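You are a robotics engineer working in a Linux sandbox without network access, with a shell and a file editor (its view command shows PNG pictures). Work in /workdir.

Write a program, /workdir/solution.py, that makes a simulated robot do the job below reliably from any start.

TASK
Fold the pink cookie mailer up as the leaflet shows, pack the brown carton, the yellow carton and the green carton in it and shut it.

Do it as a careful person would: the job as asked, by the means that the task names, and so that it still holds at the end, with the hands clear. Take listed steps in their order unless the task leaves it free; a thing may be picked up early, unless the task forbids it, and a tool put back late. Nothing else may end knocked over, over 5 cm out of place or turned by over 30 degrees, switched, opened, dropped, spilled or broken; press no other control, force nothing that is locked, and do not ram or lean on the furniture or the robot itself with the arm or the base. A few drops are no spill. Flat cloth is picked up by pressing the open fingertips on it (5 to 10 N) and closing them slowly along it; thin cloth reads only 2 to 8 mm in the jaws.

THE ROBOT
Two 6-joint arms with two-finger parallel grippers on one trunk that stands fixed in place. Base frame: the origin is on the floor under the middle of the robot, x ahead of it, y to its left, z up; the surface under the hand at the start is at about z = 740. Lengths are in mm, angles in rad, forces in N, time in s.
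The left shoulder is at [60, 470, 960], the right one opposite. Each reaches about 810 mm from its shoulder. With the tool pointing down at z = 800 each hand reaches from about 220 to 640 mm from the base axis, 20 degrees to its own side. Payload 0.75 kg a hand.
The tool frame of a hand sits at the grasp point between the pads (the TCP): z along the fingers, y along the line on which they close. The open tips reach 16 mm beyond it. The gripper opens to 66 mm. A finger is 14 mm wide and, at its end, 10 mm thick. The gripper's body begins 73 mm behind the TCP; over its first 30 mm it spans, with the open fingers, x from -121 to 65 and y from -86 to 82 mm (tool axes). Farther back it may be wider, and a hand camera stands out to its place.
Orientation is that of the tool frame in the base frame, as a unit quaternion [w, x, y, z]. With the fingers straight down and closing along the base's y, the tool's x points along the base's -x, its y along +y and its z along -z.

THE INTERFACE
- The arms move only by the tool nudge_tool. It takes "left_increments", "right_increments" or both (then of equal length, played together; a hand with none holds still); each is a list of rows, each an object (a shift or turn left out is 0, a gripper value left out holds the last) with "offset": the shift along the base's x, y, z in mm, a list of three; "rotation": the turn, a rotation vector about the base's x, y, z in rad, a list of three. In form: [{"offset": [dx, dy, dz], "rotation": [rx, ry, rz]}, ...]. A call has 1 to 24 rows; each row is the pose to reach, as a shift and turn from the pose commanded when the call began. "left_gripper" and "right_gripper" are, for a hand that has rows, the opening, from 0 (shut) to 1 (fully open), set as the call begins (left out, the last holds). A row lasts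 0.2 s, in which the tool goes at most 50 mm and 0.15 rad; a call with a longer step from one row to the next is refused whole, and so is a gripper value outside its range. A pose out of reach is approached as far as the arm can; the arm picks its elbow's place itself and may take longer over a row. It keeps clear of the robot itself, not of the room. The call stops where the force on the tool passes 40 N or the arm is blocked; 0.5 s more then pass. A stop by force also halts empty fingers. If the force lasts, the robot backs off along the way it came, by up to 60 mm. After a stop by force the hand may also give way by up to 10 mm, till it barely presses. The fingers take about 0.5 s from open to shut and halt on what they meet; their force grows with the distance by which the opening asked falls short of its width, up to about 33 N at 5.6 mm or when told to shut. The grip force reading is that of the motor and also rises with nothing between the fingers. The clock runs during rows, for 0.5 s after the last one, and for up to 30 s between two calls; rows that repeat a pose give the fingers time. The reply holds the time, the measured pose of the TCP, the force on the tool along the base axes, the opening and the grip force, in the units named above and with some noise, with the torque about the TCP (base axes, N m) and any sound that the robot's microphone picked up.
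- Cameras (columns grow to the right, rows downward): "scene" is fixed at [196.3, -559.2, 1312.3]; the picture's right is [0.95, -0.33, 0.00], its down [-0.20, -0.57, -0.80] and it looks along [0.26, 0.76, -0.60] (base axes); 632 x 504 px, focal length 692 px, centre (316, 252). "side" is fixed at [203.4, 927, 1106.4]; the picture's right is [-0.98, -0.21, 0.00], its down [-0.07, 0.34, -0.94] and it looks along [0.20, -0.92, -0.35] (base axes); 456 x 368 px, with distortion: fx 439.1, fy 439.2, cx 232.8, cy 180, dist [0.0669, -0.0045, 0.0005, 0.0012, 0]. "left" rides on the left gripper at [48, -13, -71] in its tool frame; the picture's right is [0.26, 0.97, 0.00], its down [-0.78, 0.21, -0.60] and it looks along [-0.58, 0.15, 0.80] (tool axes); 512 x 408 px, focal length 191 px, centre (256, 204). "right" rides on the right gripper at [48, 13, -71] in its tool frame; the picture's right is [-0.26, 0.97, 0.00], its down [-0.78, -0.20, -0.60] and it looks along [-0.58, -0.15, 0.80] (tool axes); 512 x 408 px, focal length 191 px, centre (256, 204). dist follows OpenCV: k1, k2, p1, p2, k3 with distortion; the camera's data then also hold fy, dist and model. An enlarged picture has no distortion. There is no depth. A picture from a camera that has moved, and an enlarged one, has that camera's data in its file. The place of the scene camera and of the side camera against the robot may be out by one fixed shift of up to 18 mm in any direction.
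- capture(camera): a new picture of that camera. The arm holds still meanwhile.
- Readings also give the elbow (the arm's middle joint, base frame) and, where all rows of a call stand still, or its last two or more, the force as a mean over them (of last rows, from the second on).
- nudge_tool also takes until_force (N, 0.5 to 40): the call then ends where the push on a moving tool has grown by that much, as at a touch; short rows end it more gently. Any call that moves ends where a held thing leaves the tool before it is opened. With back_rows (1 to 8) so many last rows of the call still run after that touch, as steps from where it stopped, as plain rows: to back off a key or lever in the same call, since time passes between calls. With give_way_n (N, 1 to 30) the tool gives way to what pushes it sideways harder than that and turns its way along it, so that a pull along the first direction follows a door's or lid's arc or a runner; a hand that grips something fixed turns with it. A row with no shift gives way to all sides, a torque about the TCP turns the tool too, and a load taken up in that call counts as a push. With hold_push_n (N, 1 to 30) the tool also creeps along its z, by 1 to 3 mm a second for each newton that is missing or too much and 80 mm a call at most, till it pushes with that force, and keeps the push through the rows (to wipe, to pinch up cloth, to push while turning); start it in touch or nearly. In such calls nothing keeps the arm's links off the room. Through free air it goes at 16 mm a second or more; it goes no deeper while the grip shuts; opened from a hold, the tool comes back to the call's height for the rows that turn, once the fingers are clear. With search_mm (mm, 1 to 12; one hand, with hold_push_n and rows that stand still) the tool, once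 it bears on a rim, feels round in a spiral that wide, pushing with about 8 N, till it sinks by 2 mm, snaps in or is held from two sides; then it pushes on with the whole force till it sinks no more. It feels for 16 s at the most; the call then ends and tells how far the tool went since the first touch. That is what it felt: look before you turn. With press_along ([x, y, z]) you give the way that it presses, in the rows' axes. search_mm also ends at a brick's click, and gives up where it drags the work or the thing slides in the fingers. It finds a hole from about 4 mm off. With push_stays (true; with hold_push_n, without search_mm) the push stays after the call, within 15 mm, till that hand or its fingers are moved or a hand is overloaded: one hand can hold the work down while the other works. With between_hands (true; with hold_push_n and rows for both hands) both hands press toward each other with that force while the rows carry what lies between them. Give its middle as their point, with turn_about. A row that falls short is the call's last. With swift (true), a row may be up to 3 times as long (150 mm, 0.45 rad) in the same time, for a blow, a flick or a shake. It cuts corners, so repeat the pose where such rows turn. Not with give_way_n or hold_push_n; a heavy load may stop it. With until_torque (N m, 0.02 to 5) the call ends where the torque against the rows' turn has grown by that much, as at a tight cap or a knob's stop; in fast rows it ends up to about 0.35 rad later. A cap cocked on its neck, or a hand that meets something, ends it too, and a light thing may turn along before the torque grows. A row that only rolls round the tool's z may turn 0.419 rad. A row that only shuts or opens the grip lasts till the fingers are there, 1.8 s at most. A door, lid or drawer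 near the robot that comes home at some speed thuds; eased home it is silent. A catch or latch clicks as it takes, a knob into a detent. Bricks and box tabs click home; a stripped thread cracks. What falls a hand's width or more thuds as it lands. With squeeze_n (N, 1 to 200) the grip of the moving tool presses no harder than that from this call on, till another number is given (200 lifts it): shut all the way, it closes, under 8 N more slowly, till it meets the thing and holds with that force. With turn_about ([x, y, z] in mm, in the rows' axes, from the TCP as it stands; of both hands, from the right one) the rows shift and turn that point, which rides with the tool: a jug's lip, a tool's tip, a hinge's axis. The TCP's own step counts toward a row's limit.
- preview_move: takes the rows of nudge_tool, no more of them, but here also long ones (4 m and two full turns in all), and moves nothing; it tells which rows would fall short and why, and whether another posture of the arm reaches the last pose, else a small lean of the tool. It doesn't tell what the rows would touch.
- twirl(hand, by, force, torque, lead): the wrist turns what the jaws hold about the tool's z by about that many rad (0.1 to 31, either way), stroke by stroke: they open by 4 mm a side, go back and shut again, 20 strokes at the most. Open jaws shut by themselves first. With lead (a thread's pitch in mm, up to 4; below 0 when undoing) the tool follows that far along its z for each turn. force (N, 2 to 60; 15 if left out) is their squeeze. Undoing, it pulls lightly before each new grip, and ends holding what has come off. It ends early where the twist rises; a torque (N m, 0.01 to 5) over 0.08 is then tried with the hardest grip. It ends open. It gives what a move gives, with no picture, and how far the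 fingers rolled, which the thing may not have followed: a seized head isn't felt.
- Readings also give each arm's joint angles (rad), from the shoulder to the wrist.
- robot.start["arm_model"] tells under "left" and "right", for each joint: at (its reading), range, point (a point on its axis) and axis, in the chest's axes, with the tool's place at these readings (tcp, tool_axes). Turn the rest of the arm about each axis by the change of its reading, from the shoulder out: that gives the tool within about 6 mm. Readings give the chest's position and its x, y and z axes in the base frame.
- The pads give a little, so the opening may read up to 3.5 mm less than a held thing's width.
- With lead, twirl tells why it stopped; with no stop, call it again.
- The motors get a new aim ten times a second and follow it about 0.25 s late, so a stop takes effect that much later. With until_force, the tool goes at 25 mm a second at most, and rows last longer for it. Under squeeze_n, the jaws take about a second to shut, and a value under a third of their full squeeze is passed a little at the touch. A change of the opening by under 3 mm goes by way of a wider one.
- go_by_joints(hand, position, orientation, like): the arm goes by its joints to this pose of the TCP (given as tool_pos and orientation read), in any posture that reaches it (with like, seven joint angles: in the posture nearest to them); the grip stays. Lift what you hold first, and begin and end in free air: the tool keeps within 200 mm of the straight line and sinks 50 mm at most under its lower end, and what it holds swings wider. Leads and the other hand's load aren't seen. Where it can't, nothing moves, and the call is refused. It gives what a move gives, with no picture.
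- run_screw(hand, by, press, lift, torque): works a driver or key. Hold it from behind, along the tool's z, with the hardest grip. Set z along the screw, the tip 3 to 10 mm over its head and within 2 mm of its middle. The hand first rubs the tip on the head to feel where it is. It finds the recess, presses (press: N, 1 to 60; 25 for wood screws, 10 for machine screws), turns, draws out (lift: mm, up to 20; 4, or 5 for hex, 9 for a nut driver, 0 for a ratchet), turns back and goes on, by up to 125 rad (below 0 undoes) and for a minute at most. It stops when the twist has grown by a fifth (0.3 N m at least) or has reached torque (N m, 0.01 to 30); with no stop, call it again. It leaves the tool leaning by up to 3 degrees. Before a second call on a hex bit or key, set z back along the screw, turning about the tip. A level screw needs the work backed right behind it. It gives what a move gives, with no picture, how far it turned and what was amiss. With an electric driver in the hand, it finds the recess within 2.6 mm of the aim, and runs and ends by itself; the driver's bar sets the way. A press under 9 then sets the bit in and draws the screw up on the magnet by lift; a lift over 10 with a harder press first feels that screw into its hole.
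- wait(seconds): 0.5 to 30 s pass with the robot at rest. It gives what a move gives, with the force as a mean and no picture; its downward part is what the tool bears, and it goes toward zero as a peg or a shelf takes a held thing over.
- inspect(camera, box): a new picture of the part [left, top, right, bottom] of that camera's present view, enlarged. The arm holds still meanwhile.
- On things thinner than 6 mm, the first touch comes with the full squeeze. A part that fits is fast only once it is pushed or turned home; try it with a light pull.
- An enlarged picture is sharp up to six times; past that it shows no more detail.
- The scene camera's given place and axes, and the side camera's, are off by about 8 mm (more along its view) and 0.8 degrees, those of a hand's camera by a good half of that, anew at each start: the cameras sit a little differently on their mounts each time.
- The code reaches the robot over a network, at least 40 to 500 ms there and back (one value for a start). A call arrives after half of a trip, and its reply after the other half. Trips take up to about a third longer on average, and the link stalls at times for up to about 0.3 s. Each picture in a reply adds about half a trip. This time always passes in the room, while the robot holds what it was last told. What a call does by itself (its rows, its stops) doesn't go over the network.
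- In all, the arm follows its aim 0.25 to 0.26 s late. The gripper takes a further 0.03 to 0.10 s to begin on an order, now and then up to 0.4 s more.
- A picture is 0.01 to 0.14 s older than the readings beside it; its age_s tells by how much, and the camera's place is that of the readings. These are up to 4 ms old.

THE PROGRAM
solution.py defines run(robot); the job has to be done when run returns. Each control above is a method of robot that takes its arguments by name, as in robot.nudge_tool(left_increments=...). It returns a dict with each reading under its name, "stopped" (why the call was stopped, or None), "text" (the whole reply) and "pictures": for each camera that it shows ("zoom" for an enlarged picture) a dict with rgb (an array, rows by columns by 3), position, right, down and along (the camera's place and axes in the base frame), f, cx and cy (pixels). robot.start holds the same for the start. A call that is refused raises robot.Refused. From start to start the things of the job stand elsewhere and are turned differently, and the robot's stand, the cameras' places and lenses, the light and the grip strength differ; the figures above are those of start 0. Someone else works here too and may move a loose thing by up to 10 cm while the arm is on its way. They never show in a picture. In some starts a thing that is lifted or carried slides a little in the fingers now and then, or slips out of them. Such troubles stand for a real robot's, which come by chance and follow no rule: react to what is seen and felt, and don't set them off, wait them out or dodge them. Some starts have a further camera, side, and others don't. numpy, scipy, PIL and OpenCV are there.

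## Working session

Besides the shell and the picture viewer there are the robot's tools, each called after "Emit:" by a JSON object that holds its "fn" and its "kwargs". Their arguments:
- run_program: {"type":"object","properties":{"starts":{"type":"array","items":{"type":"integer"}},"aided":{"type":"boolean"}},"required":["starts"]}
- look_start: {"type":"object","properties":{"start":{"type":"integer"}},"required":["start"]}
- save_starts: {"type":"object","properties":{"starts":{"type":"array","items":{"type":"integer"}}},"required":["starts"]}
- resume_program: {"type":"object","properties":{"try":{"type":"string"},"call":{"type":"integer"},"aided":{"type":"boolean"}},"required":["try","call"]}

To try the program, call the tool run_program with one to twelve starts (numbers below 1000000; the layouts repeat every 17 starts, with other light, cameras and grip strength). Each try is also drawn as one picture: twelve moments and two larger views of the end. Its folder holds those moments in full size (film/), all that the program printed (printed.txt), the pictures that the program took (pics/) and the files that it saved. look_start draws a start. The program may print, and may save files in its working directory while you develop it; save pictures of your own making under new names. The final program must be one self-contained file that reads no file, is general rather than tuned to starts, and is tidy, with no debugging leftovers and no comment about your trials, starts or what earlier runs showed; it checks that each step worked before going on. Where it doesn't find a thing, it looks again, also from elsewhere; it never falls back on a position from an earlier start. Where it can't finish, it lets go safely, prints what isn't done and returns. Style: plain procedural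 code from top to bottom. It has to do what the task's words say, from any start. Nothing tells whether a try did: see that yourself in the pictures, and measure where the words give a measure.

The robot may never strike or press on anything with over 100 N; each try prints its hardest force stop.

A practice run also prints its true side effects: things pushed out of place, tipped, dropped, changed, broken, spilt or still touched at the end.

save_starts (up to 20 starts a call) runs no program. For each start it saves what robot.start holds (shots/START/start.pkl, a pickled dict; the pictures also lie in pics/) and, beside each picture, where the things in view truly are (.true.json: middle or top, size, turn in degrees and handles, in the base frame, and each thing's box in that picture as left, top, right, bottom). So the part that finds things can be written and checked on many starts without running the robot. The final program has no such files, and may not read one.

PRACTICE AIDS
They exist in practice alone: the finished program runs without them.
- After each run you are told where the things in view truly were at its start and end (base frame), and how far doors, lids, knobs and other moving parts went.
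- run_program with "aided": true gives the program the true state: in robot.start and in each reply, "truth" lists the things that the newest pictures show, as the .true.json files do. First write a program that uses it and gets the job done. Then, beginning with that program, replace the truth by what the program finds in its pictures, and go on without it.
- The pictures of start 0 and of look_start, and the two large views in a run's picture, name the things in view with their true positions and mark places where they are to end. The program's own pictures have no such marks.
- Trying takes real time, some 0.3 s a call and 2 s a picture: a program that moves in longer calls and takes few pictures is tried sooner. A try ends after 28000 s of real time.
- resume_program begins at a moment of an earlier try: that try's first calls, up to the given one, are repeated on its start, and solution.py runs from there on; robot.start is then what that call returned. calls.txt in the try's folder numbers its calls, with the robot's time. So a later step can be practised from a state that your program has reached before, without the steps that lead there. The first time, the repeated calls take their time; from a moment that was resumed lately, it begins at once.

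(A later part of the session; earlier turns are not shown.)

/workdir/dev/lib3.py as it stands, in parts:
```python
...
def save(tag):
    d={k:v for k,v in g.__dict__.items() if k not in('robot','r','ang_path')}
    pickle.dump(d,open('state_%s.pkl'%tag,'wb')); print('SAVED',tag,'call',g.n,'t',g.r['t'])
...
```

View /workdir/runs/116_start206/film/11_812s.png

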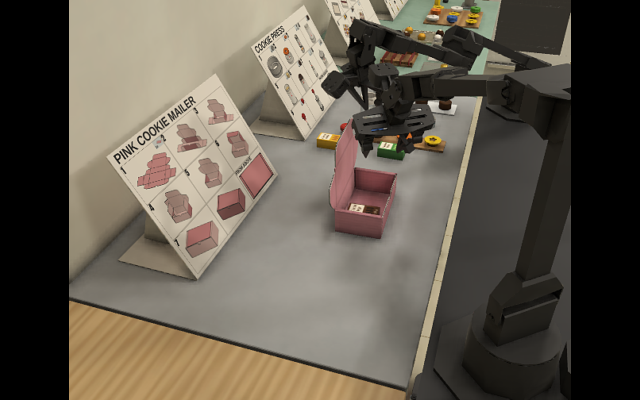

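```bash
cd /workdir; cat f/dev.py | cut -c1-260 | head -n 152; tail -n 5 runs/115_start22/trace.txt | cut -c1-500
```

```text
# ================= DEV =================
MAXTRY, MAXSIDE = 4, 3
import pickle, sys, time, traceback
np.set_printoptions(precision=1, suppress=True, linewidth=200)
D = SimpleNamespace(n=0, T={}, pics=0, looks=[], step='', seen={}, off=None, calls=[], fmax=0, dev=[], cpu=0, t0=time.time())
TN = {'front': 'front wall', 'back': 'back wall', 'lid': 'lid', 'tuck': 'tuck flap'}
for _h in HANDS:
    TN.update({f'{_h} {a}': f'{_h} {b}' for a, b in (('front ear', 'front ear'), ('back ear', 'back ear'), ('wing', 'lid wing'), ('outer', 'outer wall'), ('top', 'wall top'), ('inner', 'inner wall'))})
def short(k): return ''.join(w[0] for w in k.split()) if ' ' in k else k
def note(reply):
    for x in reply.get('truth') or []: D.T[x['name'].replace('pink cookie mailer ', '')] = dict(x, n=D.pics)
_call = call
def call(control, **arguments):
    D.n += 1
    r = _call(control, **arguments)
    if r.get('pictures'): D.pics += 1; note(r)
    if arguments.get('squeeze_n') == 15 and D.step.startswith('pack'): job.taken = (read_joints('right'), camera_now('right')['position'], camera_axes(camera_now('right')), {k: v.copy() for k, v in job.cartons.items()})
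    if 'left_tool_pos' in r:
        f = sys._getframe(1); names = []
        while f and len(names) < 7: names.append(f'{f.f_code.co_name}:{f.f_lineno}'); f = f.f_back
        names = [x for x in names if x.split(':')[0] not in ('send', 'play', 'move', 'move_both', 'set_grip', 'swing', 'move_held', 'attempt', '_attempt', 'run', '_run')]
        x = ' | '.join(l for l in r['text'].split('\n') if l and not l.startswith(('t:', 'left_', 'right_', 'chest', 'left joints', 'right joints', 'stops so')))
        s = f'{D.n} t{r["t"]:.0f} {"<".join(names[:2])} '
        if hasattr(job, 'origin'):
            for h in HANDS:
                if h + '_increments' in arguments:
                    s += f'{h[0]} tip{where(h)} err{(measured(h)[0] - arms[h].aim[0]) @ job.axes} F{np.array(r[h + "_contact_force"]) @ job.axes} w{width(h)} '
        D.calls.append(s + x[:200])
        if not VISION and names[0].split(':')[0] in ('click_side', 'press_side', 'roll_side', 'roll_side_again') and D.step.startswith('shut_side'):
            h = D.step.split()[1]; w = width(h); n0 = D.pics
            if h + '_increments' in arguments and (arguments.get('squeeze_n') in (15, 3) or names[0][0] == 'p' and arms[h].aim[2][2] < -20 or names[0][0] == 'r' and arms[h].aim[0][2] < 780 and w > 45):
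                picture(h); g = lambda k: f'{D.T[k]["now"]:.0f}' if k in D.T and D.T[k]['n'] > n0 else '?'
                D.click = getattr(D, 'click', '') + f' {w:.0f}:{g(h + " wall top")}/{g(h + " inner wall")}' + '!' * ('click' in r['text']) + (f'(b{g("back wall")} f{g("front wall")})' if names[0][0] == 'r' else '')
                D.calls.append('      ' + D.click[-30:])
        if names[0].startswith('click_side') and arguments.get('squeeze_n') == 15 and D.step == 'shut_side left' and 'back wall' in D.T:
            n0 = D.pics; picture('side' if 'side' in job.cameras else 'scene'); g = lambda k: f'{D.T[k]["now"]:.0f}' if k in D.T and D.T[k]['n'] > n0 else '?'
            D.click = getattr(D, 'click', '') + f' b{g("back wall")}f{g("front wall")}o{g("left outer wall")}'; D.calls.append('      ' + D.click[-14:])
        if 'click' in x and D.step.startswith('shut_side'): D.click = getattr(D, 'click', '') + f' click@{names[0]}'
        if not VISION and names[0].split(':')[0] in ('right_back_wall',):
            n0 = D.pics; picture('scene'); D.calls.append('      ' + ' '.join(f'{short(k)}={D.T[t]["now"]:.0f}' for k, t in TN.items() if t in D.T and D.T[t]['n'] > n0 and abs(D.T[t]['now']) > 2.5) + f' {true_frame()} z{D.T["pink cookie mailer"]["centre"][2]} 
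        if D.step == 'lead_tuck_in' and names[0].startswith('lead_tuck_in') and 'tip' in s and arms['left'].aim[0][2] < 825 and 'back wall' in D.T:
            n0 = D.pics; picture('side' if 'side' in job.cameras else 'scene'); g = lambda k: f'{D.T[k]["now"]:.0f}' if k in D.T and D.T[k]['n'] > n0 else '?'
            D.click = getattr(D, 'click', '') + f' {g("lid")}/{g("tuck flap")}'; D.calls.append(f'      {D.click[-10:]} {true_frame()} {frame()}')
        if r['stopped'] and 'left the tool' not in r['stopped'] or 'out of reach' in x: print('   STOP', s[:60], x[x.find('reach') + 36:][:90] if 'reach' in x else '')
    return r
_picture = picture
def picture(name, points=None):
    v = _picture(name, points)
    if v: v['index'] = D.pics
    return v
def true_xy(c, yaw):
    o, p, a = D.off
    return vec(*(p + rz(a)[:2, :2] @ (vec(*c[:2]) - o)), yaw + a)
def true_frame():
    m = D.T['pink cookie mailer']; p = true_xy(m['centre'], m['yaw'] + 90); p[2] = wrap(p[2]); return p
def record(kind, views, **more):
    D.looks.append(dict(kind=kind, step=D.step, n=D.n, caller=[f.name for f in traceback.extract_stack()[-6:-2]], views=[{k: v for k, v in w.items() if k not in ('rgb', 'pink', 'hidden', 'card', 'coarse', 'tones') and not k.startswith('_')} for w in views],
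        frame=frame(), angles=dict(job.angles), changed=set(job.changed), cartons={k: v.copy() for k, v in job.cartons.items()}, T=dict(D.T), off=D.off,
        hands={h: (*measured(h), width(h), read_joints(h)) for h in HANDS}, **more))
def fresh(name, views): return name in D.T and views and D.T[name]['n'] >= min(v['index'] for v in views)
def state():
    return ' '.join(f'{short(k)}={a:.0f}' for k, a in job.angles.items() if abs(a) > 2.5) + f' {frame()}'
def news():
    old = getattr(D, 'told', {}); new = {k: a for k, a in job.angles.items() if abs(a - old.get(k, 0)) > 3}; D.told = {**old, **new}
    return ' '.join(f'{short(k)}={a:.0f}' for k, a in new.items()) + ' ' + str(frame().round().astype(int))
_track, _search_carton, _best_place, _confirm, _release_carton = track, search_carton, best_place, confirm, release_carton
def track(views, busy):
    record('track', views, quick=False); t0 = time.process_time()
    ok = _track(views, busy); bad = []; D.cpu += time.process_time() - t0
    if fresh('pink cookie mailer', views):
        p = true_frame(); d = frame() - p; D.dev.append(d); d = d - np.median(D.dev, 0); D.calls.append(f'      true {p}')
        if norm(d[:2]) + 2 * abs(d[2]) > 12:
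            bad.append(f'pose {frame()}/{p}')
            if not VISION and norm(d[:2]) + 2 * abs(d[2]) > 20: set_frame(*p); bad.append('FIX')
        for k, t in TN.items():
            if fresh(t, views) and abs(job.angles[k] - D.T[t]['now']) > 9:
                bad.append(f'{short(k)} {job.angles[k]:.0f}/{D.T[t]["now"]:.0f}')
                if not VISION and abs(job.angles[k] - D.T[t]['now']) > 15: job.angles[k] = D.T[t]['now']; bad.append('FIX')
        D.calls.append('      TRUE ' + ' '.join(f'{short(k)}={D.T[t]["now"]:.0f}' for k, t in TN.items() if fresh(t, views) and abs(D.T[t]['now']) > 2.5))
    if bad or not ok: print(f'   {D.n} track {ok}', *bad)
    D.calls.append('      ' + state())
    return ok
_fit_mailer = fit_mailer
def fit_mailer(views, busy):
    if sys._getframe(1).f_code.co_name != 'hold_back_wall': return _fit_mailer(views, busy)
    record('back', views); s = _fit_mailer(views, busy); g = lambda k: f'{D.T[k]["now"]:.0f}' if fresh(k, views) else '?'
    d = true_frame() + np.median(D.dev, 0) if D.dev else frame()
    print(f'   {D.n} righted seen b{s[NAMES.index("back") + 2]:.0f} l{s[NAMES.index("lid") + 2]:.0f} true b{g("back wall")} l{g("lid")} felt-true {frame() - d} seen-true {s[:3] - d}')
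    return s
def best_place(views, shape):
    if sys._getframe(1).f_code.co_name == 'confirm': record('confirm', views)
    return _best_place(views, shape)
def release_carton(opening, waypoint):
    if opening < 50:
        v = picture('right'); record('held', [v], taken=getattr(job, 'taken', None)); c = D.step.split()[1] + ' carton'
        if fresh(c, [v]):
            t = D.T[c]; q = true_xy(t['centre'], t['yaw'] + 90)
            print(f'   {D.n} held {to_mailer(vec(*q[:2], t["centre"][2]))} tilt {t["tilt"]} tip {where("right")} w{width("right")} slide {D.slide:.0f}')
    _release_carton(opening, waypoint)
_slide = slide_in_hand
def slide_in_hand(c):
    D.slide = _slide(c); return D.slide
def search_carton(views, c):
    record('cartons', views, colours=[c])
    p = _search_carton(views, c)
    if fresh(c + ' carton', views) and D.off:
        t = D.T[c + ' carton']; q = true_xy(t['centre'], t['yaw'] + 90)
        bad = p is None or norm(p[:2] - q[:2]) > 12 or abs(wrap(p[2] - q[2], 180)) > 10
        if bad or t['tilt'] > 3: print(f'   {D.n} {c} seen {p} true {q} z {t["centre"][2]} tilt {t["tilt"]}')
        if bad and not VISION: return q
    return p
_calibrate = calibrate
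def calibrate():
    _calibrate(); m = D.T.get('pink cookie mailer')
    if m: D.off = (vec(*m['centre'][:2]), frame()[:2], wrap(job.yaw - m['yaw'] - 90))
    print('cal', D.n, job.reading['t'], frame(), job.trusted[2:], *(('off', D.off[1] - D.off[0], round(D.off[2], 1)) if m else ()))
def dump():
    pickle.dump(dict(looks=D.looks, arms=arms, cameras={k: {a: b for a, b in v.items() if a != 'rgb'} for k, v in job.cameras.items()}), open('looks.pkl', 'wb')); open('trace.txt', 'w').write('\n'.join(D.calls) + '\n')
_attempt = attempt
def attempt(step, *a):
    D.step = step.__name__ + ''.join(' ' + str(x) for x in a)
    pickle.dump((dict((k, v) for k, v in vars(job).items() if k not in ('robot', 'reading')), arms, {k: v for k, v in vars(D).items() if k not in ('looks', 'calls', 'resumed')}), open(f'state_{D.n}.pkl', 'wb'))
    if step not in (set_aside, calibrate): print(f'{D.n} t{job.reading["t"]:.0f} {news()} > {D.step.replace("raise_front_and_back", "rfb")}')
    D.calls.append('==== ' + D.step); D.seen[D.step] = D.seen.get(D.step, 0) + 1
    if STOP and D.step.startswith(STOP) or D.seen[D.step] > (MAXSIDE if step is shut_side else MAXTRY): raise SystemExit
    _attempt(step, *a)
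    if getattr(D, 'click', ''): print('  ', D.click); D.click = ''
_set_up = set_up
def set_up(robot):
    D.pick = int(abs(robot.start['left_tool_pos'][0] * 10 + robot.start['right_tool_pos'][1] * 10))
    if not RESUME: note(robot.start); _set_up(robot)
    else: job.robot, job.reading = robot, robot.start
    exec(VARY, globals())
_next_step = next_step
def next_step():
    if RESUME and not hasattr(D, 'resumed'):
        j, a, d = pickle.load(open(RESUME, 'rb')); vars(job).update(j); arms.update(a); vars(D).update(d); D.resumed = True; D.pics = 0; D.seen = {}; D.t0 = time.time()
        for t in D.T.values(): t['n'] = -1
        job.clicks = 0; job.lowered = getattr(job, 'lowered', False); exec(FIXUP, globals())
    return _next_step()
FIXUP = "pass"
VARY = """
pass
"""
_run = run
def run(robot):
    try: _run(robot)
    except SystemExit: pass
    except Exception: print(traceback.format_exc()[-900:])
    print(f'END {D.n} t{job.reading["t"]:.0f} real {time.strftime("%H:%M", time.gmtime(D.t0))}+{time.time() - D.t0:.0f} pics {D.pics} cpu {D.cpu:.0f} | {state() if hasattr(job, "origin") else ""}'); dump()
630 t1105 look:1212<look_after:2277 l tip[-66.7  93.2 219.9] err[-0.1 -0.5  0.1] F[ 0.4  0.3 -3.2] w66.0 r tip[ -29.4 -114.4  217.6] err[ 0.2  0.3 -1.1] F[3.  4.4 0. ] w66.1 
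      true [398.1   3.   -8.4]
      TRUE lid=91 lfe=89 lw=95 lo=90 lt=87 li=92 rfe=89 rw=94 ro=90 rt=90 ri=89
      front=88 back=92 lid=92 tuck=83 lfe=91 lbe=90 lw=95 lo=91 lt=91 li=90 rfe=90 rbe=90 rw=96 ro=91 rt=92 ri=90 [398.6   3.5  -7.8]
635 t1110 <module>:74<_run_code:88 l tip[-125.2  321.2  249.4] err[-1.5 -1.4  3.4] F[ 4.3 -1.8  0.3] w66.0 r tip[ -30.9 -350.   247.9] err[-0.   1.1  1.9] F[3.2 2.1 1.2] w66.1 
```

```bash
cd /workdir; for s in 22 44 32 103 50 47 43 42; do echo "== $s"; awk '/==== pack brown/{f=1} f&&/====/{step=$2" "$3} f&&/TRUE/{o=""; for(i=2;i<=NF;i++) if($i~/^(front|back|lid|tuck|lt|rt|li|ri)=/) o=o" "$i; last[step]=o; if(!(step in seen)){seen[step]=1; order[++n]=step}} END{for(i=1;i<=n;i++) if(order[i]!~/pack (brown|yellow)|left/) print "  ",order[i],last[order[i]]}' runs/115_start$s/trace.txt; done
```

```text
== 22
   pack green  lt=86 li=93 rt=91 ri=88
   fold_flaps right  tuck=56 lt=87 li=92 rt=90 ri=89
   lower_lid   lid=25 tuck=56 lt=87 li=92 rt=90 ri=89
   lead_tuck_in   lid=91 lt=87 li=92 rt=90 ri=89
== 44
   pack green  lt=90 rt=89 ri=90
   fold_flaps right  tuck=55 lt=89 li=90 rt=89 ri=90
   lower_lid   lid=25 tuck=55 lt=89 rt=89 ri=91
   lead_tuck_in   lid=66 tuck=99 lt=89 li=91 rt=89 ri=91
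   press_lid   lid=91 lt=89 li=91 rt=89 ri=91
== 32
   pack green  lt=90 li=89 rt=86 ri=93
   fold_flaps right  tuck=57 lt=88 li=91 rt=86 ri=94
   lower_lid   lid=25 tuck=57 lt=88 li=92 rt=86 ri=94
   lead_tuck_in   lid=91 lt=88 li=92 rt=86 ri=94
== 103
   pack green  lt=91 rt=86 ri=93
   fold_flaps right  tuck=55 lt=90 li=90 rt=87 ri=92
   lower_lid   lid=25 tuck=55 lt=89 rt=86 ri=93
   lead_tuck_in   lid=91 lt=89 li=90 rt=86 ri=93
== 50
   pack green  lt=88 li=91 rt=90
   fold_flaps right  tuck=56 lt=88 li=91 rt=90 ri=90
   lower_lid   lid=24 tuck=56 lt=88 rt=89 ri=90
   lead_tuck_in   lid=91 lt=88 li=92 rt=89 ri=90
== 47
   pack green  lt=88 li=92 rt=92 ri=88
   fold_flaps right  tuck=56 lt=87 li=92 rt=90 ri=89
   lower_lid   lid=26 tuck=56 lt=87 rt=90 ri=89
   lead_tuck_in   lid=91 lt=87 li=92 rt=90 ri=89
== 43
   pack green  lt=92 rt=85 ri=95
   fold_flaps right  tuck=55 lt=91 li=88 rt=85 ri=94
   lower_lid   lid=25 tuck=55 lt=90 rt=85 ri=94
   lead_tuck_in   lid=91 lt=90 li=89 rt=85 ri=94
== 42
   pack green  lt=94 li=85 rt=94
   fold_flaps right  tuck=56 lt=91 li=89 rt=92 ri=87
   lower_lid   lid=25 tuck=56 lt=90 rt=92 ri=87
   lead_tuck_in   lid=91 lt=90 li=89 rt=92 ri=87
```

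```bash
cd /workdir; sed -n 1,250p f/p5_fold.py
```

```text
# ---------------------------------------------------------------- holding and shifting the mailer

HOME = vec(375, 20, 0)
SCOOPING_PLACE = vec(319, 135, 25)
REARING_WAY = (vec(300, 90, 9), vec(292, 28, -14))
WAY_HOME = vec(340, 25, -7)
CLOSING_PLACE = vec(385, 0, -8)


def distance_from(pose):
    """About how far the floor's corners lie from where a pose (x, y, yaw) would have them."""
    return norm(frame()[:2] - pose[:2]) + 2 * abs(wrap(job.yaw - pose[2]))


def holds_card(hand):
    return 1.2 < width(hand) < 4.5


def press_down(hand, u, v, axes, force):
    """Holds flat card down with the shut fingertips."""
    touch = spot((u, v, CARD + 0.6), axes, tip_corner(axes, -UP))
    swing({hand: shifted(touch, z=45)}, {hand: 0})
    confirm(hand)
    move(hand, shifted(touch, z=8), 7, free=True)
    move(hand, [touch, pressing(touch, force)], 3)


def lift_off(hand, height=80):
    touch = shifted(arms[hand].aim)
    move(hand, [touch, shifted(touch, z=10)], 4)
    move(hand, shifted(touch, v=SIDE[hand] * height / 2, z=height), free=True)


def move_held(hand, waypoints, step, share=0.8):
    """One hand follows waypoints while the other holds the card down and takes up a share of its push."""
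    path = through(hand, waypoints, step)
    place, axes, press = arms[OTHER[hand]].aim
    play({hand: path, OTHER[hand]: [(place, axes, press * UP - share * push * vec(1, 1, 0)) for _, _, push in path]})


def seat(hand):
    """Sets the floor on the table by the pinched front wall and notes where the wall is held."""
    move(hand, pressing(arms[hand].aim, 6))
    job.grasp = where(hand)[1:] - (0, CARD / 2)


def carry(hand, goal, grasp):
    """Shifts the mailer to a pose; grasp() gives the waypoint of the hand that holds it."""
    start, waypoints = frame(), []
    for k in (0.25, 0.5, 0.75, 1):
        set_frame(*(start + k * (goal - start)))
        waypoints.append(grasp())
    move(hand, waypoints, 12)


def unpinch(hand, way=60):
    move(hand, shifted(arms[hand].aim), grip=50)
    move(hand, shifted(arms[hand].aim, back=way), free=True)
    move(hand, shifted(arms[hand].aim, v=SIDE[hand] * (130 - way), z=50), free=True)


def pinch_front(hand, v=55, lean=20, height=28):
    """Takes hold of the upright front wall and brings the mailer home by it; returns the grasp."""
    axes = tool_axes(hand, 0, lean, 90)

    def astride():
        return spot((-53, SIDE[hand] * v, height), axes)

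    def grasp():
        return spot((-51.4, job.grasp[0], job.grasp[1] + CARD / 2), axes)

    swing({hand: shifted(astride(), back=60)}, {hand: 50})
    confirm(hand)
    move(hand, astride(), 12, free=True)
    settle(hand)
    move(hand, pressing(astride(), 2), grip=0)
    need(holds_card(hand), "the front wall isn't in the fingers")
    seat(hand)
    carry(hand, HOME, grasp)
    look([OTHER[hand]])
    job.grasp[0] = where(hand)[1]
    return grasp


def slide_blank():
    """Both hands press on the flat blank and slide it to where its front edge can be scooped up."""
    start, press = frame(), 13
    shift = SCOOPING_PLACE - start
    shift[2] = wrap(shift[2])
    shift *= min(1, 65 / max(abs(shift[2]), 1))

    def on_way(point, k):
        x, y, yaw = start + k * shift
        return vec(x, y, TABLE) + rz(yaw) @ point

    def awkwardness(hand, point, axes):
        cost = -0.1 * abs(point[1])
        for k in (0, 0.5, 1):
            place = on_way(point, k) - axes @ tip_corner(axes, -UP)
            q, bulk = posture(hand, place, axes), hand_points(hand, 0) @ axes.T + place
            cost += 500 if q is None else 300 * max(0, q[1] - 1.05)
            cost += 3 * max(0, 280 - place[0]) + 0.3 * max(0, place[0] - 450)
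            cost += 8 * max(0, 12 - gap_to_blocks(bulk, STAND).min()) + 8 * max(0, bulk[:, 0].max() - 570)
        return cost

    points, axes = {}, {}
    for hand in HANDS:
        s = SIDE[hand] * np.sign(cos(start[2] + shift[2] / 2))
        choice = [(vec(u, s * v, CARD + 0.6), tool_axes(hand, *leaning))
                  for leaning in ((0, 18, 0), (15, 18, 0), (0, 22, 90))
                  for u, v in ((25, 180), (25, 125), (78, 112), (160, 105), (80, 60), (150, 60))]
        points[hand], axes[hand] = min(choice, key=lambda way: awkwardness(hand, *way))

    def both(*stages):
        """Each stage: share of the way, height, press, and pull along the way."""
        waypoints = {hand: [] for hand in HANDS}
        for hand, point in points.items():
            way = on_way(point, 1) - on_way(point, 0)
            for k, height, down, pull in stages:
                place = on_way(point, k) + height * UP - axes[hand] @ tip_corner(axes[hand], -UP)
                waypoints[hand].append((place, axes[hand], pull * way / max(norm(way), 10) - down * UP))
        return waypoints

    swing({hand: path[0] for hand, path in both((0, 70, 0, 0)).items()}, {hand: 0 for hand in HANDS})
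    confirm("left")
    move_both(both((0, 8, 0, 0)), 12, free=True)
    move_both(both((0, 0, 0, 0), (0, 0, press, 0)), 3)
    move_both(both(*[(k, 0, press, 0.4 * press) for k in np.linspace(0, 1, 6)]), 9)
    move_both(both((1, 0, press, 0), (1, 0, 0, 0), (1, 10, 0, 0)), 5)
    set_frame(*(start + shift))
    move_both(both((1, 90, 0, 0)), 30, free=True)


# ---------------------------------------------------------------- front wall and back wall

def scoop_front(firmer):
    """One pad of the open right hand catches the front wall's edge and lifts it by friction."""
    hand, start = "right", job.angles["front"]
    axes = rz(8) @ tool_axes(hand, -4, 33, -90)
    corner = vec(tip_corner(axes, -UP)[0], -OPEN / 2 * np.sign(axes[0, 1]), 14)
    edge, under = -51.4 - 57.4 * cos(start), np.clip(57.4 * sin(start), 0, 14)
    height = max(57.4 * sin(start) - under, 0)

    def pad(u, z, push=0, lift=0):
        return spot((u, np.interp(u, (-90, -55), (-46, -58)), z), axes, corner, vec(push, 0, lift))

    swing({hand: pad(-120, 70)}, {hand: OPEN})
    move(hand, pad(edge - 7, height + 7), 7, free=True)
    move(hand, pad(edge - 6, height + 3), 2, free=True)
    settle(hand)
    if start < 4:
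        move(hand, [pad(edge - 6, 1), pad(edge - 6, 1, 0, -5)], 2)
        move_held(hand, [pad(edge, 1, 3, -6), pad(edge + 1, 1, 8 + 2 * firmer, -8),
                         pad(edge + 1, 1, 8 + firmer, -20)], 4)
    else:
        move_held(hand, [pad(edge - 3, height + 2), pad(edge + 1, height + 2, 7, -2)], 4)
    under, push = max(under - 2, 0), 8 + firmer * (start < 4)
    move_held(hand, [pad(-51.4 - 56.4 * cos(a), 57.4 * sin(a) - under, np.interp(a, (0, 30, 65), (push, 6.5, 4)),
                         np.interp(a, (0, 20, 65), (1, 2, -2))) for a in np.linspace(start, 65, 14)], 6)
    move_held(hand, [pad(-66, 46 - under / 2, 4, -3), pad(-55, 38, 5, -2), pad(-42, 35, 6, -3)], 6)
    move_held(hand, [pad(-60, 38), pad(-100, 38), pad(-108, 40), pad(-108, 100)], 12)
    expect({"front": 57})


def rearing(angle, pitch, push=0, turn=0):
    """The right hand on the front wall, with the floor reared up about the back crease."""
    floor, wall = ry(angle), ry(pitch)
    target = vec(51.4, 0, CARD / 2) + floor @ vec(-102.8, 0, 0) + wall @ vec(0, *job.grasp)
    return spot(target, wall @ tool_axes("right", 0, 22, -90), force=floor @ vec(push, 0, turn))


def reared(angle, push, turn=0):
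    return rearing(angle, np.interp(angle, (0, 90, 150), (19, 15, 45)), push, turn)


def front_is_started():
    return job.angles["front"] > 33


def raise_front_and_back():
    """Raises the front wall, then creases the back wall by rearing the floor up over it."""
    hand, other = "right", "left"
    flat = job.angles["back"] < 20
    if flat:
        press_down(other, 20, -13, tool_axes(other, 20, 35, 90), 16)
    else:
        press_down(other, 0, 125, tool_axes(other, 0, 12, -160), 16)
    look([hand])
    for firmer in (0, 1, 0, 2):
        if front_is_started() or flat and distance_from(SCOOPING_PLACE) > 40:
            break
        scoop_front(firmer)
        look([hand])
    if not front_is_started():
        return lift_off(other)

    job.grasp = vec(-62, 27)
    goal = rearing(0, 0)
    swing({hand: shifted(goal, u=-25, z=60)}, {hand: OPEN})
    move(hand, shifted(goal, u=-25, z=-5), 12, free=True)
    move_held(hand, [shifted(goal, u=-10, z=-5), shifted(goal, u=10), shifted(goal, u=28)], 8)
    move(hand, shifted(goal, u=3), 9)
    move(hand, pressing(goal, 2), 9, grip=0)
    need(holds_card(hand), "the front wall isn't in the fingers")
    lift_off(other)
    swing({other: parked(other)})
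    seat(hand)

    for pose in REARING_WAY:
        carry(hand, pose, lambda: rearing(0, np.interp(job.origin[1], (90, 140), (19, 0))))
    expect({"front": 109})
    look([other])
    job.grasp[0] = where(hand)[1] if abs(where(hand)[1] - job.grasp[0]) > 3 else job.grasp[0]
    need(holds_card(hand), "the front wall has slipped from the fingers")

    upright = [reared(a, np.interp(a, (0, 70, 90), (2, 4, 17)), min(3.5, a / 12)) for a in range(6, 91, 6)]
    if flat:
        press_down(other, 96, 72, tool_axes(other, 14, 25, 0), 18)
        move_held(hand, upright, 8, share=0)
        lift_off(other, 20)
        move(other, spot((130, 220, 120), tool_axes(other, 0, 15, 0)), free=True)
    else:
        move(hand, upright, 8)
    move(hand, [reared(a, np.interp(a, (90, 110, 150), (17, 12, 5)), 4.5) for a in np.linspace(96, 145, 10)], 8)
    dwell(12)
    move(hand, [reared(a, np.interp(a, (70, 90, 110, 150), (0, 6, 8, 5))) for a in np.linspace(145, 50, 14)], 12)
    carry(hand, WAY_HOME, lambda: rearing(45, 10))
    move(hand, [rearing(a, a / 5) for a in (35, 20, 10, 0)], 12)
    carry(hand, HOME, lambda: rearing(0, 0))
    unpinch(hand)
    expect({"front": 37, "back": 72})


def crease_front():
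    """Bends the front wall far over, so that it springs back to upright."""
    hand, other, top = "right", "left", 158
    if job.angles["front"] > 62 and distance_from(HOME) > 30:
        pinch_front(hand)
        unpinch(hand)
    press_down(other, 0, 125, tool_axes(other, 0, 12, -160), 18)

    def pad(angle, radius, push):
        target = (-51.4 - radius * cos(angle) - 8 * sin(angle) ** 2, -30, 1.3 + radius * sin(angle) - 2 * cos(angle))
        axes = tool_axes(hand, np.interp(angle, (70, top), (0, -8)), 10, -165)
        return spot(target, axes, force=max(push, 0) * vec(sin(angle), 0, cos(angle)))

    def at_edge(angle):
        target = (-59.4 - 57.4 * cos(angle), -30, max(57.4 * sin(angle) - 19, 7))
```

```bash
cd /workdir; sed -n 251,474p f/p5_fold.py; python3 - <<'E'
from PIL import Image
import glob
ims=[]
for s in (204,207,208,211,205,218):
    f=sorted(glob.glob(f'runs/116_start{s}/pics/*_zoom.png'))[-4:]
    ims.append([Image.open(x).convert('RGB') for x in f])
W=Image.new('RGB',(4*330,6*250))
for r,row in enumerate(ims):
    for c,im in enumerate(row):
        im.thumbnail((330,250)); W.paste(im,(c*330,r*250))
W.save('v/end116.png')
E
```

```text
        return spot(target, tool_axes(hand, 0, 10, -165))

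    start = min(job.angles["front"], 50)
    swing({hand: shifted(at_edge(start), u=-10, z=70)}, {hand: 0})
    move(hand, shifted(at_edge(start), u=-10), 12, free=True)
    move_held(hand, [at_edge(a) for a in np.linspace(start, 58, 5)]
              + [pad(a, np.interp(a, (40, 70, 110, top), (45, 36, 42, 46)), (a - 60) / 13)
                 for a in np.linspace(51, top, 14)], 8)
    dwell(10)
    move_held(hand, [pad(a, 48, (a - 85) / 9.3) for a in np.linspace(top, 70, 6)], 12)
    move(hand, shifted(arms[hand].aim, z=60), free=True)
    lift_off(other, 70)
    expect({"front": 88})


# ---------------------------------------------------------------- ears and side walls

def fold_ear(hand, wall):
    """The shut fingers sweep an ear far in, so that it springs back to square."""
    s, k = SIDE[hand], 1 if wall == "back" else -1
    sweep = []
    for angle in np.linspace(-35, 145, 13):
        if wall == "back":
            tilt = job.angles["back"] + np.interp(angle, (0, 40, 90, 145), (0, 6, 0, -12))
            height = np.interp(angle, (0, 50), (30, 17))
            axes = tool_axes(hand, np.interp(angle, (0, 60), (10, -5)), 50, -70)
        else:
            tilt, height, axes = 88, 20, tool_axes(hand, 0, 20, -165)
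        up, inward, outward = vec(k * cos(tilt), 0, sin(tilt)), vec(-k * sin(tilt), 0, cos(tilt)), vec(0, s, 0)
        along = outward * cos(angle) + inward * sin(angle)
        onward = inward * cos(angle) - outward * sin(angle)
        target = vec(k * 51.4, s * 90, 1.3) + up * height + along * np.interp(angle, (25, 60), (35, 31)) - 11 * onward
        sweep.append(spot(target, axes, force=onward * np.clip(angle / 50, 0, 3)))
    swing({hand: shifted(sweep[0], v=s * 60, z=70)}, {hand: 0})
    move(hand, [shifted(sweep[0], v=s * 25, z=20), sweep[0]], 15, free=True)
    move(hand, sweep, 9)
    dwell(4)
    back = [shifted(waypoint) for waypoint in sweep[-2:5:-2]]
    move(hand, back + [shifted(sweep[6], v=s * 45, z=25), shifted(sweep[6], v=s * 70, z=70)], 14)
    expect({f"{hand} {wall} ear": 84})


def ear_is_in(hand, wall):
    return job.angles[f"{hand} {wall} ear"] > 60


def fold_ears(hand):
    pinch_front(OTHER[hand])
    for wall in ("back", "front"):
        if not ear_is_in(hand, wall):
            fold_ear(hand, wall)
    unpinch(OTHER[hand])


def at_side(hand, v, z, lean=0, back=-12, u=0, press=0):
    """The fingers beside or astride a side wall, v from the middle."""
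    axes = tool_axes(hand, back, lean, 2 * lean - 180)
    return spot((u, SIDE[hand] * v, z), axes, force=-press * UP)


def rolling(hand, v, z, lean=0):
    pitch = -12 * (1 - lean / 45)
    return at_side(hand, v, z, lean, pitch, 2 + pitch * 0.7 * min(z, 60) / 60)


def raising(hand, angle, radius, lean):
    return rolling(hand, 93 + radius * cos(angle), 1 + radius * sin(angle), lean)


def tipped(waypoint, angle, v):
    """A waypoint turned about a line on the table that runs along u."""
    turn, pivot = job.axes @ rx(angle) @ job.axes.T, to_base((0, v, 0))
    return pivot + turn @ (waypoint[0] - pivot), turn @ waypoint[1], ZERO


def on_upright_lid(hand, back, lid, force=ZERO):
    """The fingers on both faces of the lid, reaching in over its wing."""
    crease, axes = lid_frame(back, lid)
    return spot(crease + axes @ vec(0, *job.grasp), axes @ tool_axes(hand, 0, 78, -90), force=force)


def pinch_lid(hand):
    """Takes hold of the foot of the lid; returns the grasp."""
    back, lid = job.angles["back"], job.angles["lid"]
    job.grasp = vec(SIDE[hand] * 62, 24)
    grasp = on_upright_lid(hand, back, lid)
    swing({hand: shifted(grasp, z=45, back=110)}, {hand: 50})
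    move(hand, shifted(grasp, back=85), free=True)
    confirm(hand)
    move(hand, grasp, 12, free=True)
    settle(hand)
    move(hand, pressing(grasp, 2), grip=0)
    need(holds_card(hand), "the lid isn't in the fingers")
    move(hand, pressing(grasp, 5))
    crease, axes = lid_frame(back, lid)
    job.grasp = ((where(hand) - crease) @ axes)[1:]
    look([OTHER[hand]])
    job.grasp[0] = where(hand)[1]
    return on_upright_lid(hand, job.angles["back"], job.angles["lid"])


def right_back_wall(hand, bend):
    """Pushes the back wall forward till its ears stand on the floor, and from there a little back.

    At first the lid is bent forward, so that its crease lifts the wall; else the floor would slide away.
    """
    stop = on_upright_lid(hand, 92, -4, vec(-6.5, 0, -20))
    move(hand, [on_upright_lid(hand, 86, bend, vec(0, 0, -3)), on_upright_lid(hand, 87, bend, vec(-3, 0, -20)),
                on_upright_lid(hand, 92, bend - 5, vec(-6.5, 0, -20)), stop], 3)
    set_frame(*(job.origin + to_base(where(hand)) - stop[0] - stop[1] @ TIP)[:2], job.yaw)
    upright = where(hand)[0] + 3.5
    for _ in range(7):
        miss = upright - where(hand)[0]
        if abs(miss) < 1.2:
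            break
        move(hand, (shifted(arms[hand].aim, u=np.clip(miss, -3, 3))[0], *stop[1:]))
    expect({"back": 88, "lid": 0})


def hold_back_wall(hand):
    """Rights the back wall till the pictures show it upright."""
    for bend in (13, 18, 23):
        right_back_wall(hand, bend)
        shape = fit_mailer(prepared(views_of_mailer([name for name in job.trusted if name != hand])), True)
        if shape[NAMES.index("back") + 2] > 83.5 or distance_from(shape[:3]) > 25:
            return
        set_frame(*shape[:3])


def tip_over(hand, grasp, pivot, tip):
    """Gets a finger under the side panel while the other hand tips the mailer."""
    s, other = SIDE[hand], OTHER[hand]
    tipping = [tipped(grasp, s * angle, -s * pivot) for angle in np.linspace(0, tip, 9)]
    swing({hand: rolling(hand, 265, 90, 45)}, {hand: 0})
    move(other, tipping[::4], 10)
    move(hand, [rolling(hand, 240, 48, 45), rolling(hand, 192, 30, 45)], 15, free=True)
    play({hand: line(arms[hand].aim, raising(hand, 22, 90, 45), count=8), other: tipping[-2::-1]})
    expect({hand + " outer": 20})


def roll_side(hand):
    """Raises the side panel and rolls it over, ending astride it."""
    move(hand, [raising(hand, *way) for way in ((40, 88, 45), (55, 88, 45), (70, 88, 30), (85, 88, 12), (95, 86, 0))], 8)
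    move(hand, line(rolling(hand, 86, 87), rolling(hand, 112, 87), count=3), 50, grip=52)
    move(hand, [rolling(hand, v, z) for v, z in ((95, 86), (82, 76), (74, 60), (74, 18))], 8)


def roll_side_again(hand):
    """Takes a side panel that has sprung back between the open fingers, and brings it upright."""
    def astride(angle, gap=0):
        lean, pad = np.interp(angle, (60, 90), (30, 10)), gap - 20.6
        v = 93.2 + 58 * cos(angle) - 12 * sin(lean) + pad * cos(lean)
        z = 1.4 + 58 * sin(angle) - 12 * cos(lean) - pad * sin(lean)
        return spot((-6, SIDE[hand] * v, z), tool_axes(hand, lean / 5 - 12, lean, 0.8 * lean - 180))

    start = min(job.angles[hand + " outer"], 60)
    swing({hand: shifted(astride(start, 6), back=70)}, {hand: 44})
    move(hand, astride(start, 6), 12, free=True)
    move(hand, [astride(angle) for angle in np.linspace(start, 90, 6)], 6)
    move(hand, line(arms[hand].aim, rolling(hand, 73, 50), count=3), 50, grip=52)
    move(hand, [rolling(hand, 74, 40), rolling(hand, 74, 18)], 6)


def rock(hand):
    """Rocks the wall that a hand holds to and fro, so that its ear sinks and the inner wall comes free."""
    place, axes, force = arms[hand].aim
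    move(hand, [(place + job.axes @ vec(u, 0, 0), axes, force) for u in (-8, 4, 0)], 2)


def click_side(hand):
    """Squeezes the inner wall against the outer one and strokes its tab down into the slot."""
    clicks = job.clicks
    expect({f"{hand} outer": 90, f"{hand} top": 90, f"{hand} inner": 90,
            f"{hand} front ear": 90, f"{hand} back ear": 90})
    for attempts in range(3):
        for opening, v, z in ((36, 80, 20), (22, 85, 23), (0, 89, 26)):
            move(hand, at_side(hand, v, z), 3, grip=opening, squeeze_n=200)
        move(hand, at_side(hand, 89, 26, press=15), 3)
        for squeeze, z in ((15, 24), (11, 21), (7, 18)):
            set_grip(hand, 0, squeeze_n=squeeze)
            move(hand, at_side(hand, 89, z, press=15), 2)
            if attempts and job.clicks == clicks:
                rock(OTHER[hand])
        move(hand, at_side(hand, 87, 18), grip=34, squeeze_n=200)
        if job.clicks > clicks:
            break
    move(hand, at_side(hand, 89, 100, u=-10), free=True)


def press_side(hand):
    """Presses on the wall's top, which drives the tab all the way home."""
    top = at_side(hand, 88, 62, u=-3)
    move(hand, shifted(top, z=18), grip=0, free=True)
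    move(hand, [shifted(top, z=4), top, pressing(top, 12)], 4)
    move(hand, pressing(top, 22), 4)
    move(hand, [shifted(top, z=1), shifted(top, z=40)], 10)
    move(hand, shifted(top, v=SIDE[hand] * 90, z=80), free=True)


def side_is_shut(hand):
    """A side wall whose tab doesn't hold springs far out."""
    return job.angles[hand + " outer"] > 78


def shut_side(hand):
    """Rolls a side wall in; till the first one is in, the back wall has to be held upright for it."""
    other = OTHER[hand]
    first = not side_is_shut(other)
    sprung = job.angles[hand + " outer"] > 35 and job.angles[hand + " top"] + job.angles[hand + " inner"] > 55
    if first and distance_from(HOME) > 30:
        pinch_front(other)
        unpinch(other)
    grasp = pinch_lid(other) if first else pinch_front(other, 40, 27, 35)()
    if not sprung:
        tip_over(hand, grasp, *((213, 10) if first else (93, 15)))
    if first:
        hold_back_wall(other)
    if sprung:
        roll_side_again(hand)
    else:
        roll_side(hand)
    click_side(hand)
    press_side(hand)
    unpinch(other, 90 if first else 60)
```

View /workdir/v/end116.png

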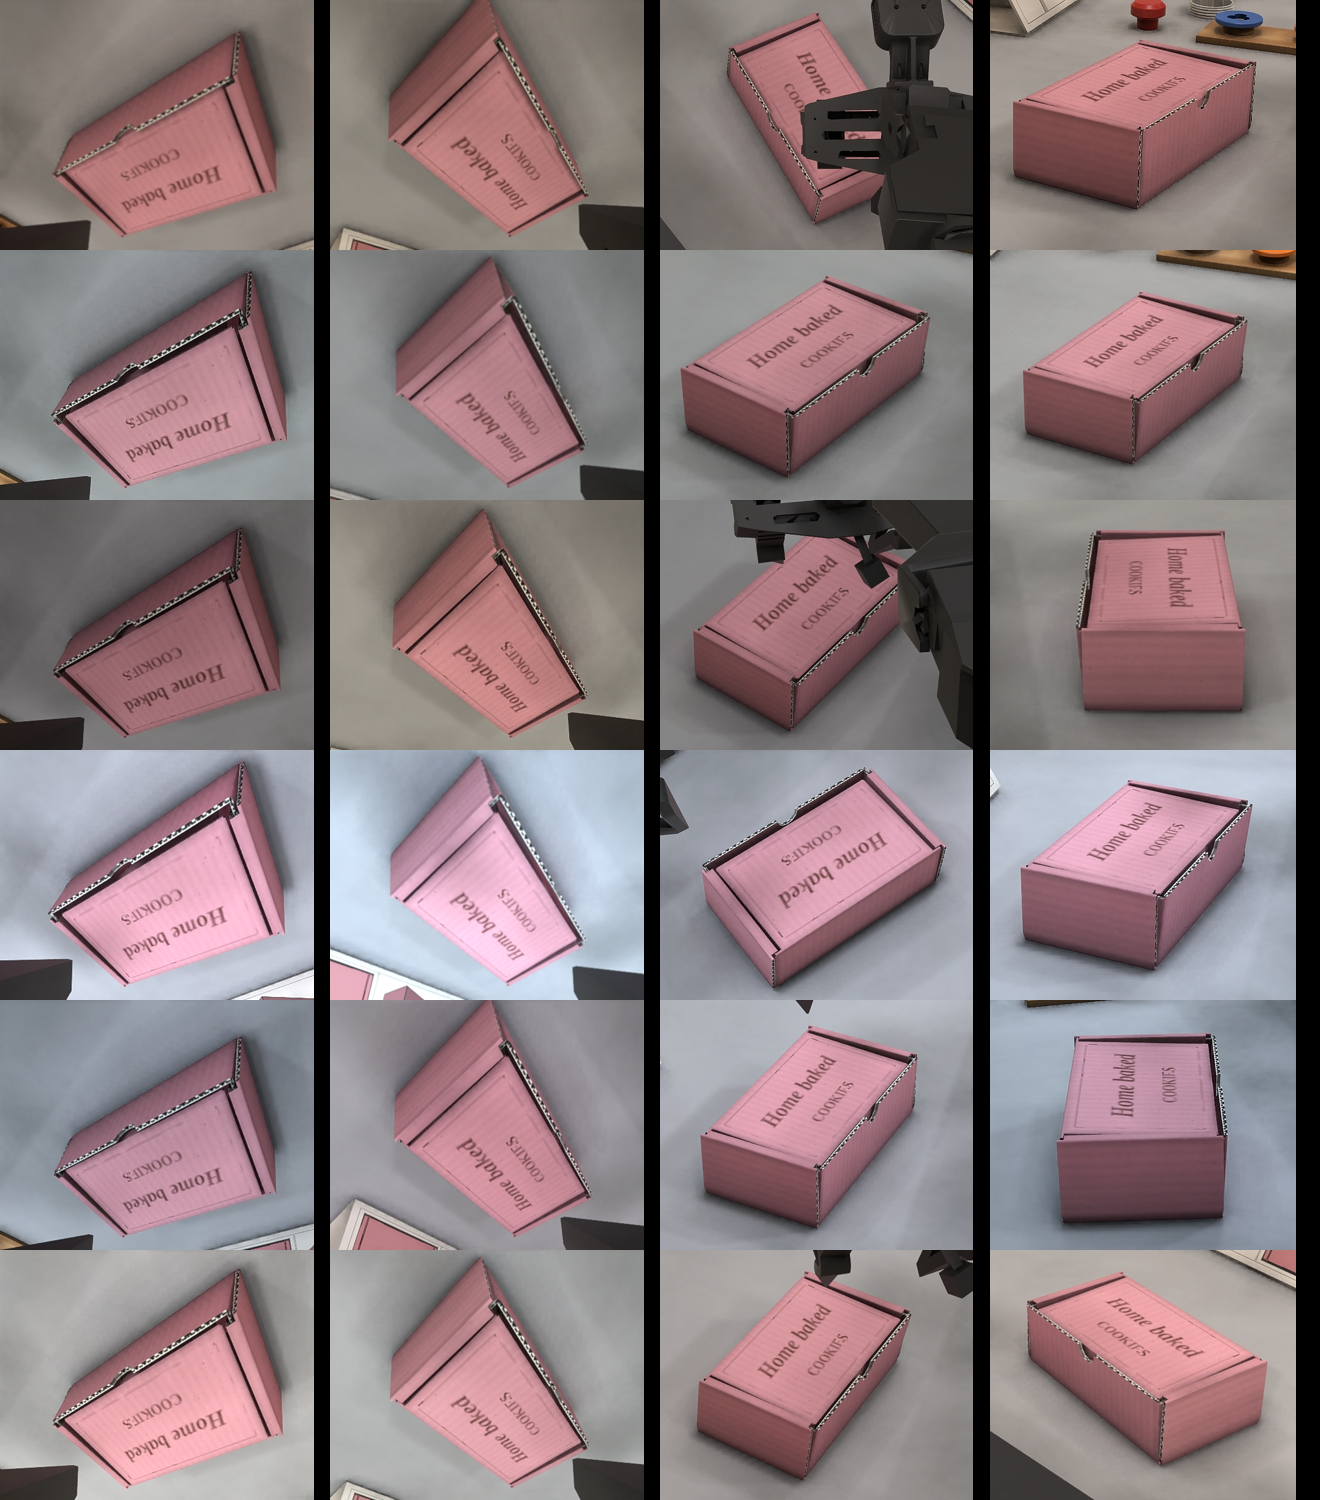

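```bash
cd /workdir; for s in 22 44 32 103 50 47 43 42; do echo -n "$s: "; awk '/====/{step=substr($2,1,7) substr($3,1,1)} /^      front=/{split($1,a,"="); if(step!=prev){printf " | %s", step; prev=step}; printf " %s",a[2]} /TRUE/{for(i=2;i<=NF;i++) if($i~/^front=/) printf " (T%s)",substr($i,7)} END{print ""}' runs/115_start$s/trace.txt | sed 's/.*crease_/crease_/' | cut -c1-420; done
```

```text
22: crease_ 84 (T89) | fold_eal 89 (T84) 84 (T88) | fold_ear 89 (T84) 84 (T84) | shut_sil 84 84 (T90) | shut_sir 90 91 (T90) 91 90 (T90) | packb 90 90 (T90) | packy 90 90 (T90) | packg 91 90 (T90) | fold_fll 91 (T90) 91 90 (T90) | fold_flr 90 90 | lower_l 91 | lead_tu 88
44: crease_ 86 (T89) | fold_eal 89 (T86) 86 (T88) | fold_ear 89 (T84) 84 (T84) | shut_sil 84 84 (T89) | shut_sir 75 89 (T90) | packb 89 90 (T90) | packy 89 90 | packg 90 (T90) 90 89 (T90) | fold_fll 90 (T89) 90 89 (T89) | fold_flr 89 89 | lower_l 91 | lead_tu 84 | press_l 84
32: crease_ 84 (T89) | fold_eal 89 (T84) 84 (T89) | fold_ear 89 (T84) 84 (T84) | shut_sil 84 84 (T91) | shut_sir 90 89 (T89) | packb 89 89 (T89) | packy 89 89 (T89) | packg 89 89 (T89) | fold_fll 89 (T89) 89 89 (T89) | fold_flr 90 89 | lower_l 90 | lead_tu 86
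103: crease_ 85 (T89) | fold_eal 89 (T85) 84 (T89) | fold_ear 89 (T85) 85 (T85) | shut_sil 84 85 (T90) | shut_sir 89 89 (T89) | packb 89 89 (T89) | packy 89 89 (T89) | packg 89 89 (T89) | fold_fll 89 (T89) 89 89 (T89) | fold_flr 89 89 | lower_l 90 | lead_tu 87
50: crease_ 85 (T90) | fold_eal 90 (T85) 85 (T90) | fold_ear 90 (T85) 85 (T85) | shut_sil 85 85 (T90) | shut_sir 90 90 (T90) | packb 90 90 (T90) | packy 90 90 (T90) | packg 90 90 (T90) | fold_fll 91 (T90) 91 90 (T90) | fold_flr 90 90 | lower_l 91 | lead_tu 89
47: crease_ 84 (T89) | fold_eal 89 (T84) 84 (T89) | fold_ear 90 (T84) 84 (T84) | shut_sil 84 84 (T90) | shut_sir 90 90 (T90) | packb 90 90 (T90) | packy 90 90 | packg 90 (T90) 90 90 (T90) | fold_fll 90 (T90) 90 90 (T90) | fold_flr 90 90 | lower_l 91 | lead_tu 90
43: crease_ 84 (T90) | fold_eal 90 (T84) 84 (T89) | fold_ear 89 (T84) 85 (T84) | shut_sil 85 85 (T90) | shut_sir 90 89 (T90) | packb 90 89 (T89) | packy 89 89 (T89) | packg 90 90 (T89) | fold_fll 90 (T89) 90 90 (T89) | fold_flr 89 89 | lower_l 91 | lead_tu 89
42: crease_ 85 (T89) | fold_eal 90 (T85) 84 (T87) | fold_ear 88 (T85) 85 (T85) | shut_sil 84 85 (T88) | shut_sir 89 89 (T89) | packb 89 89 (T89) | packy 89 89 (T89) | packg 89 89 (T89) | fold_fll 89 (T89) 89 89 (T89) | fold_flr 89 89 | lower_l 91 | lead_tu 86
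```

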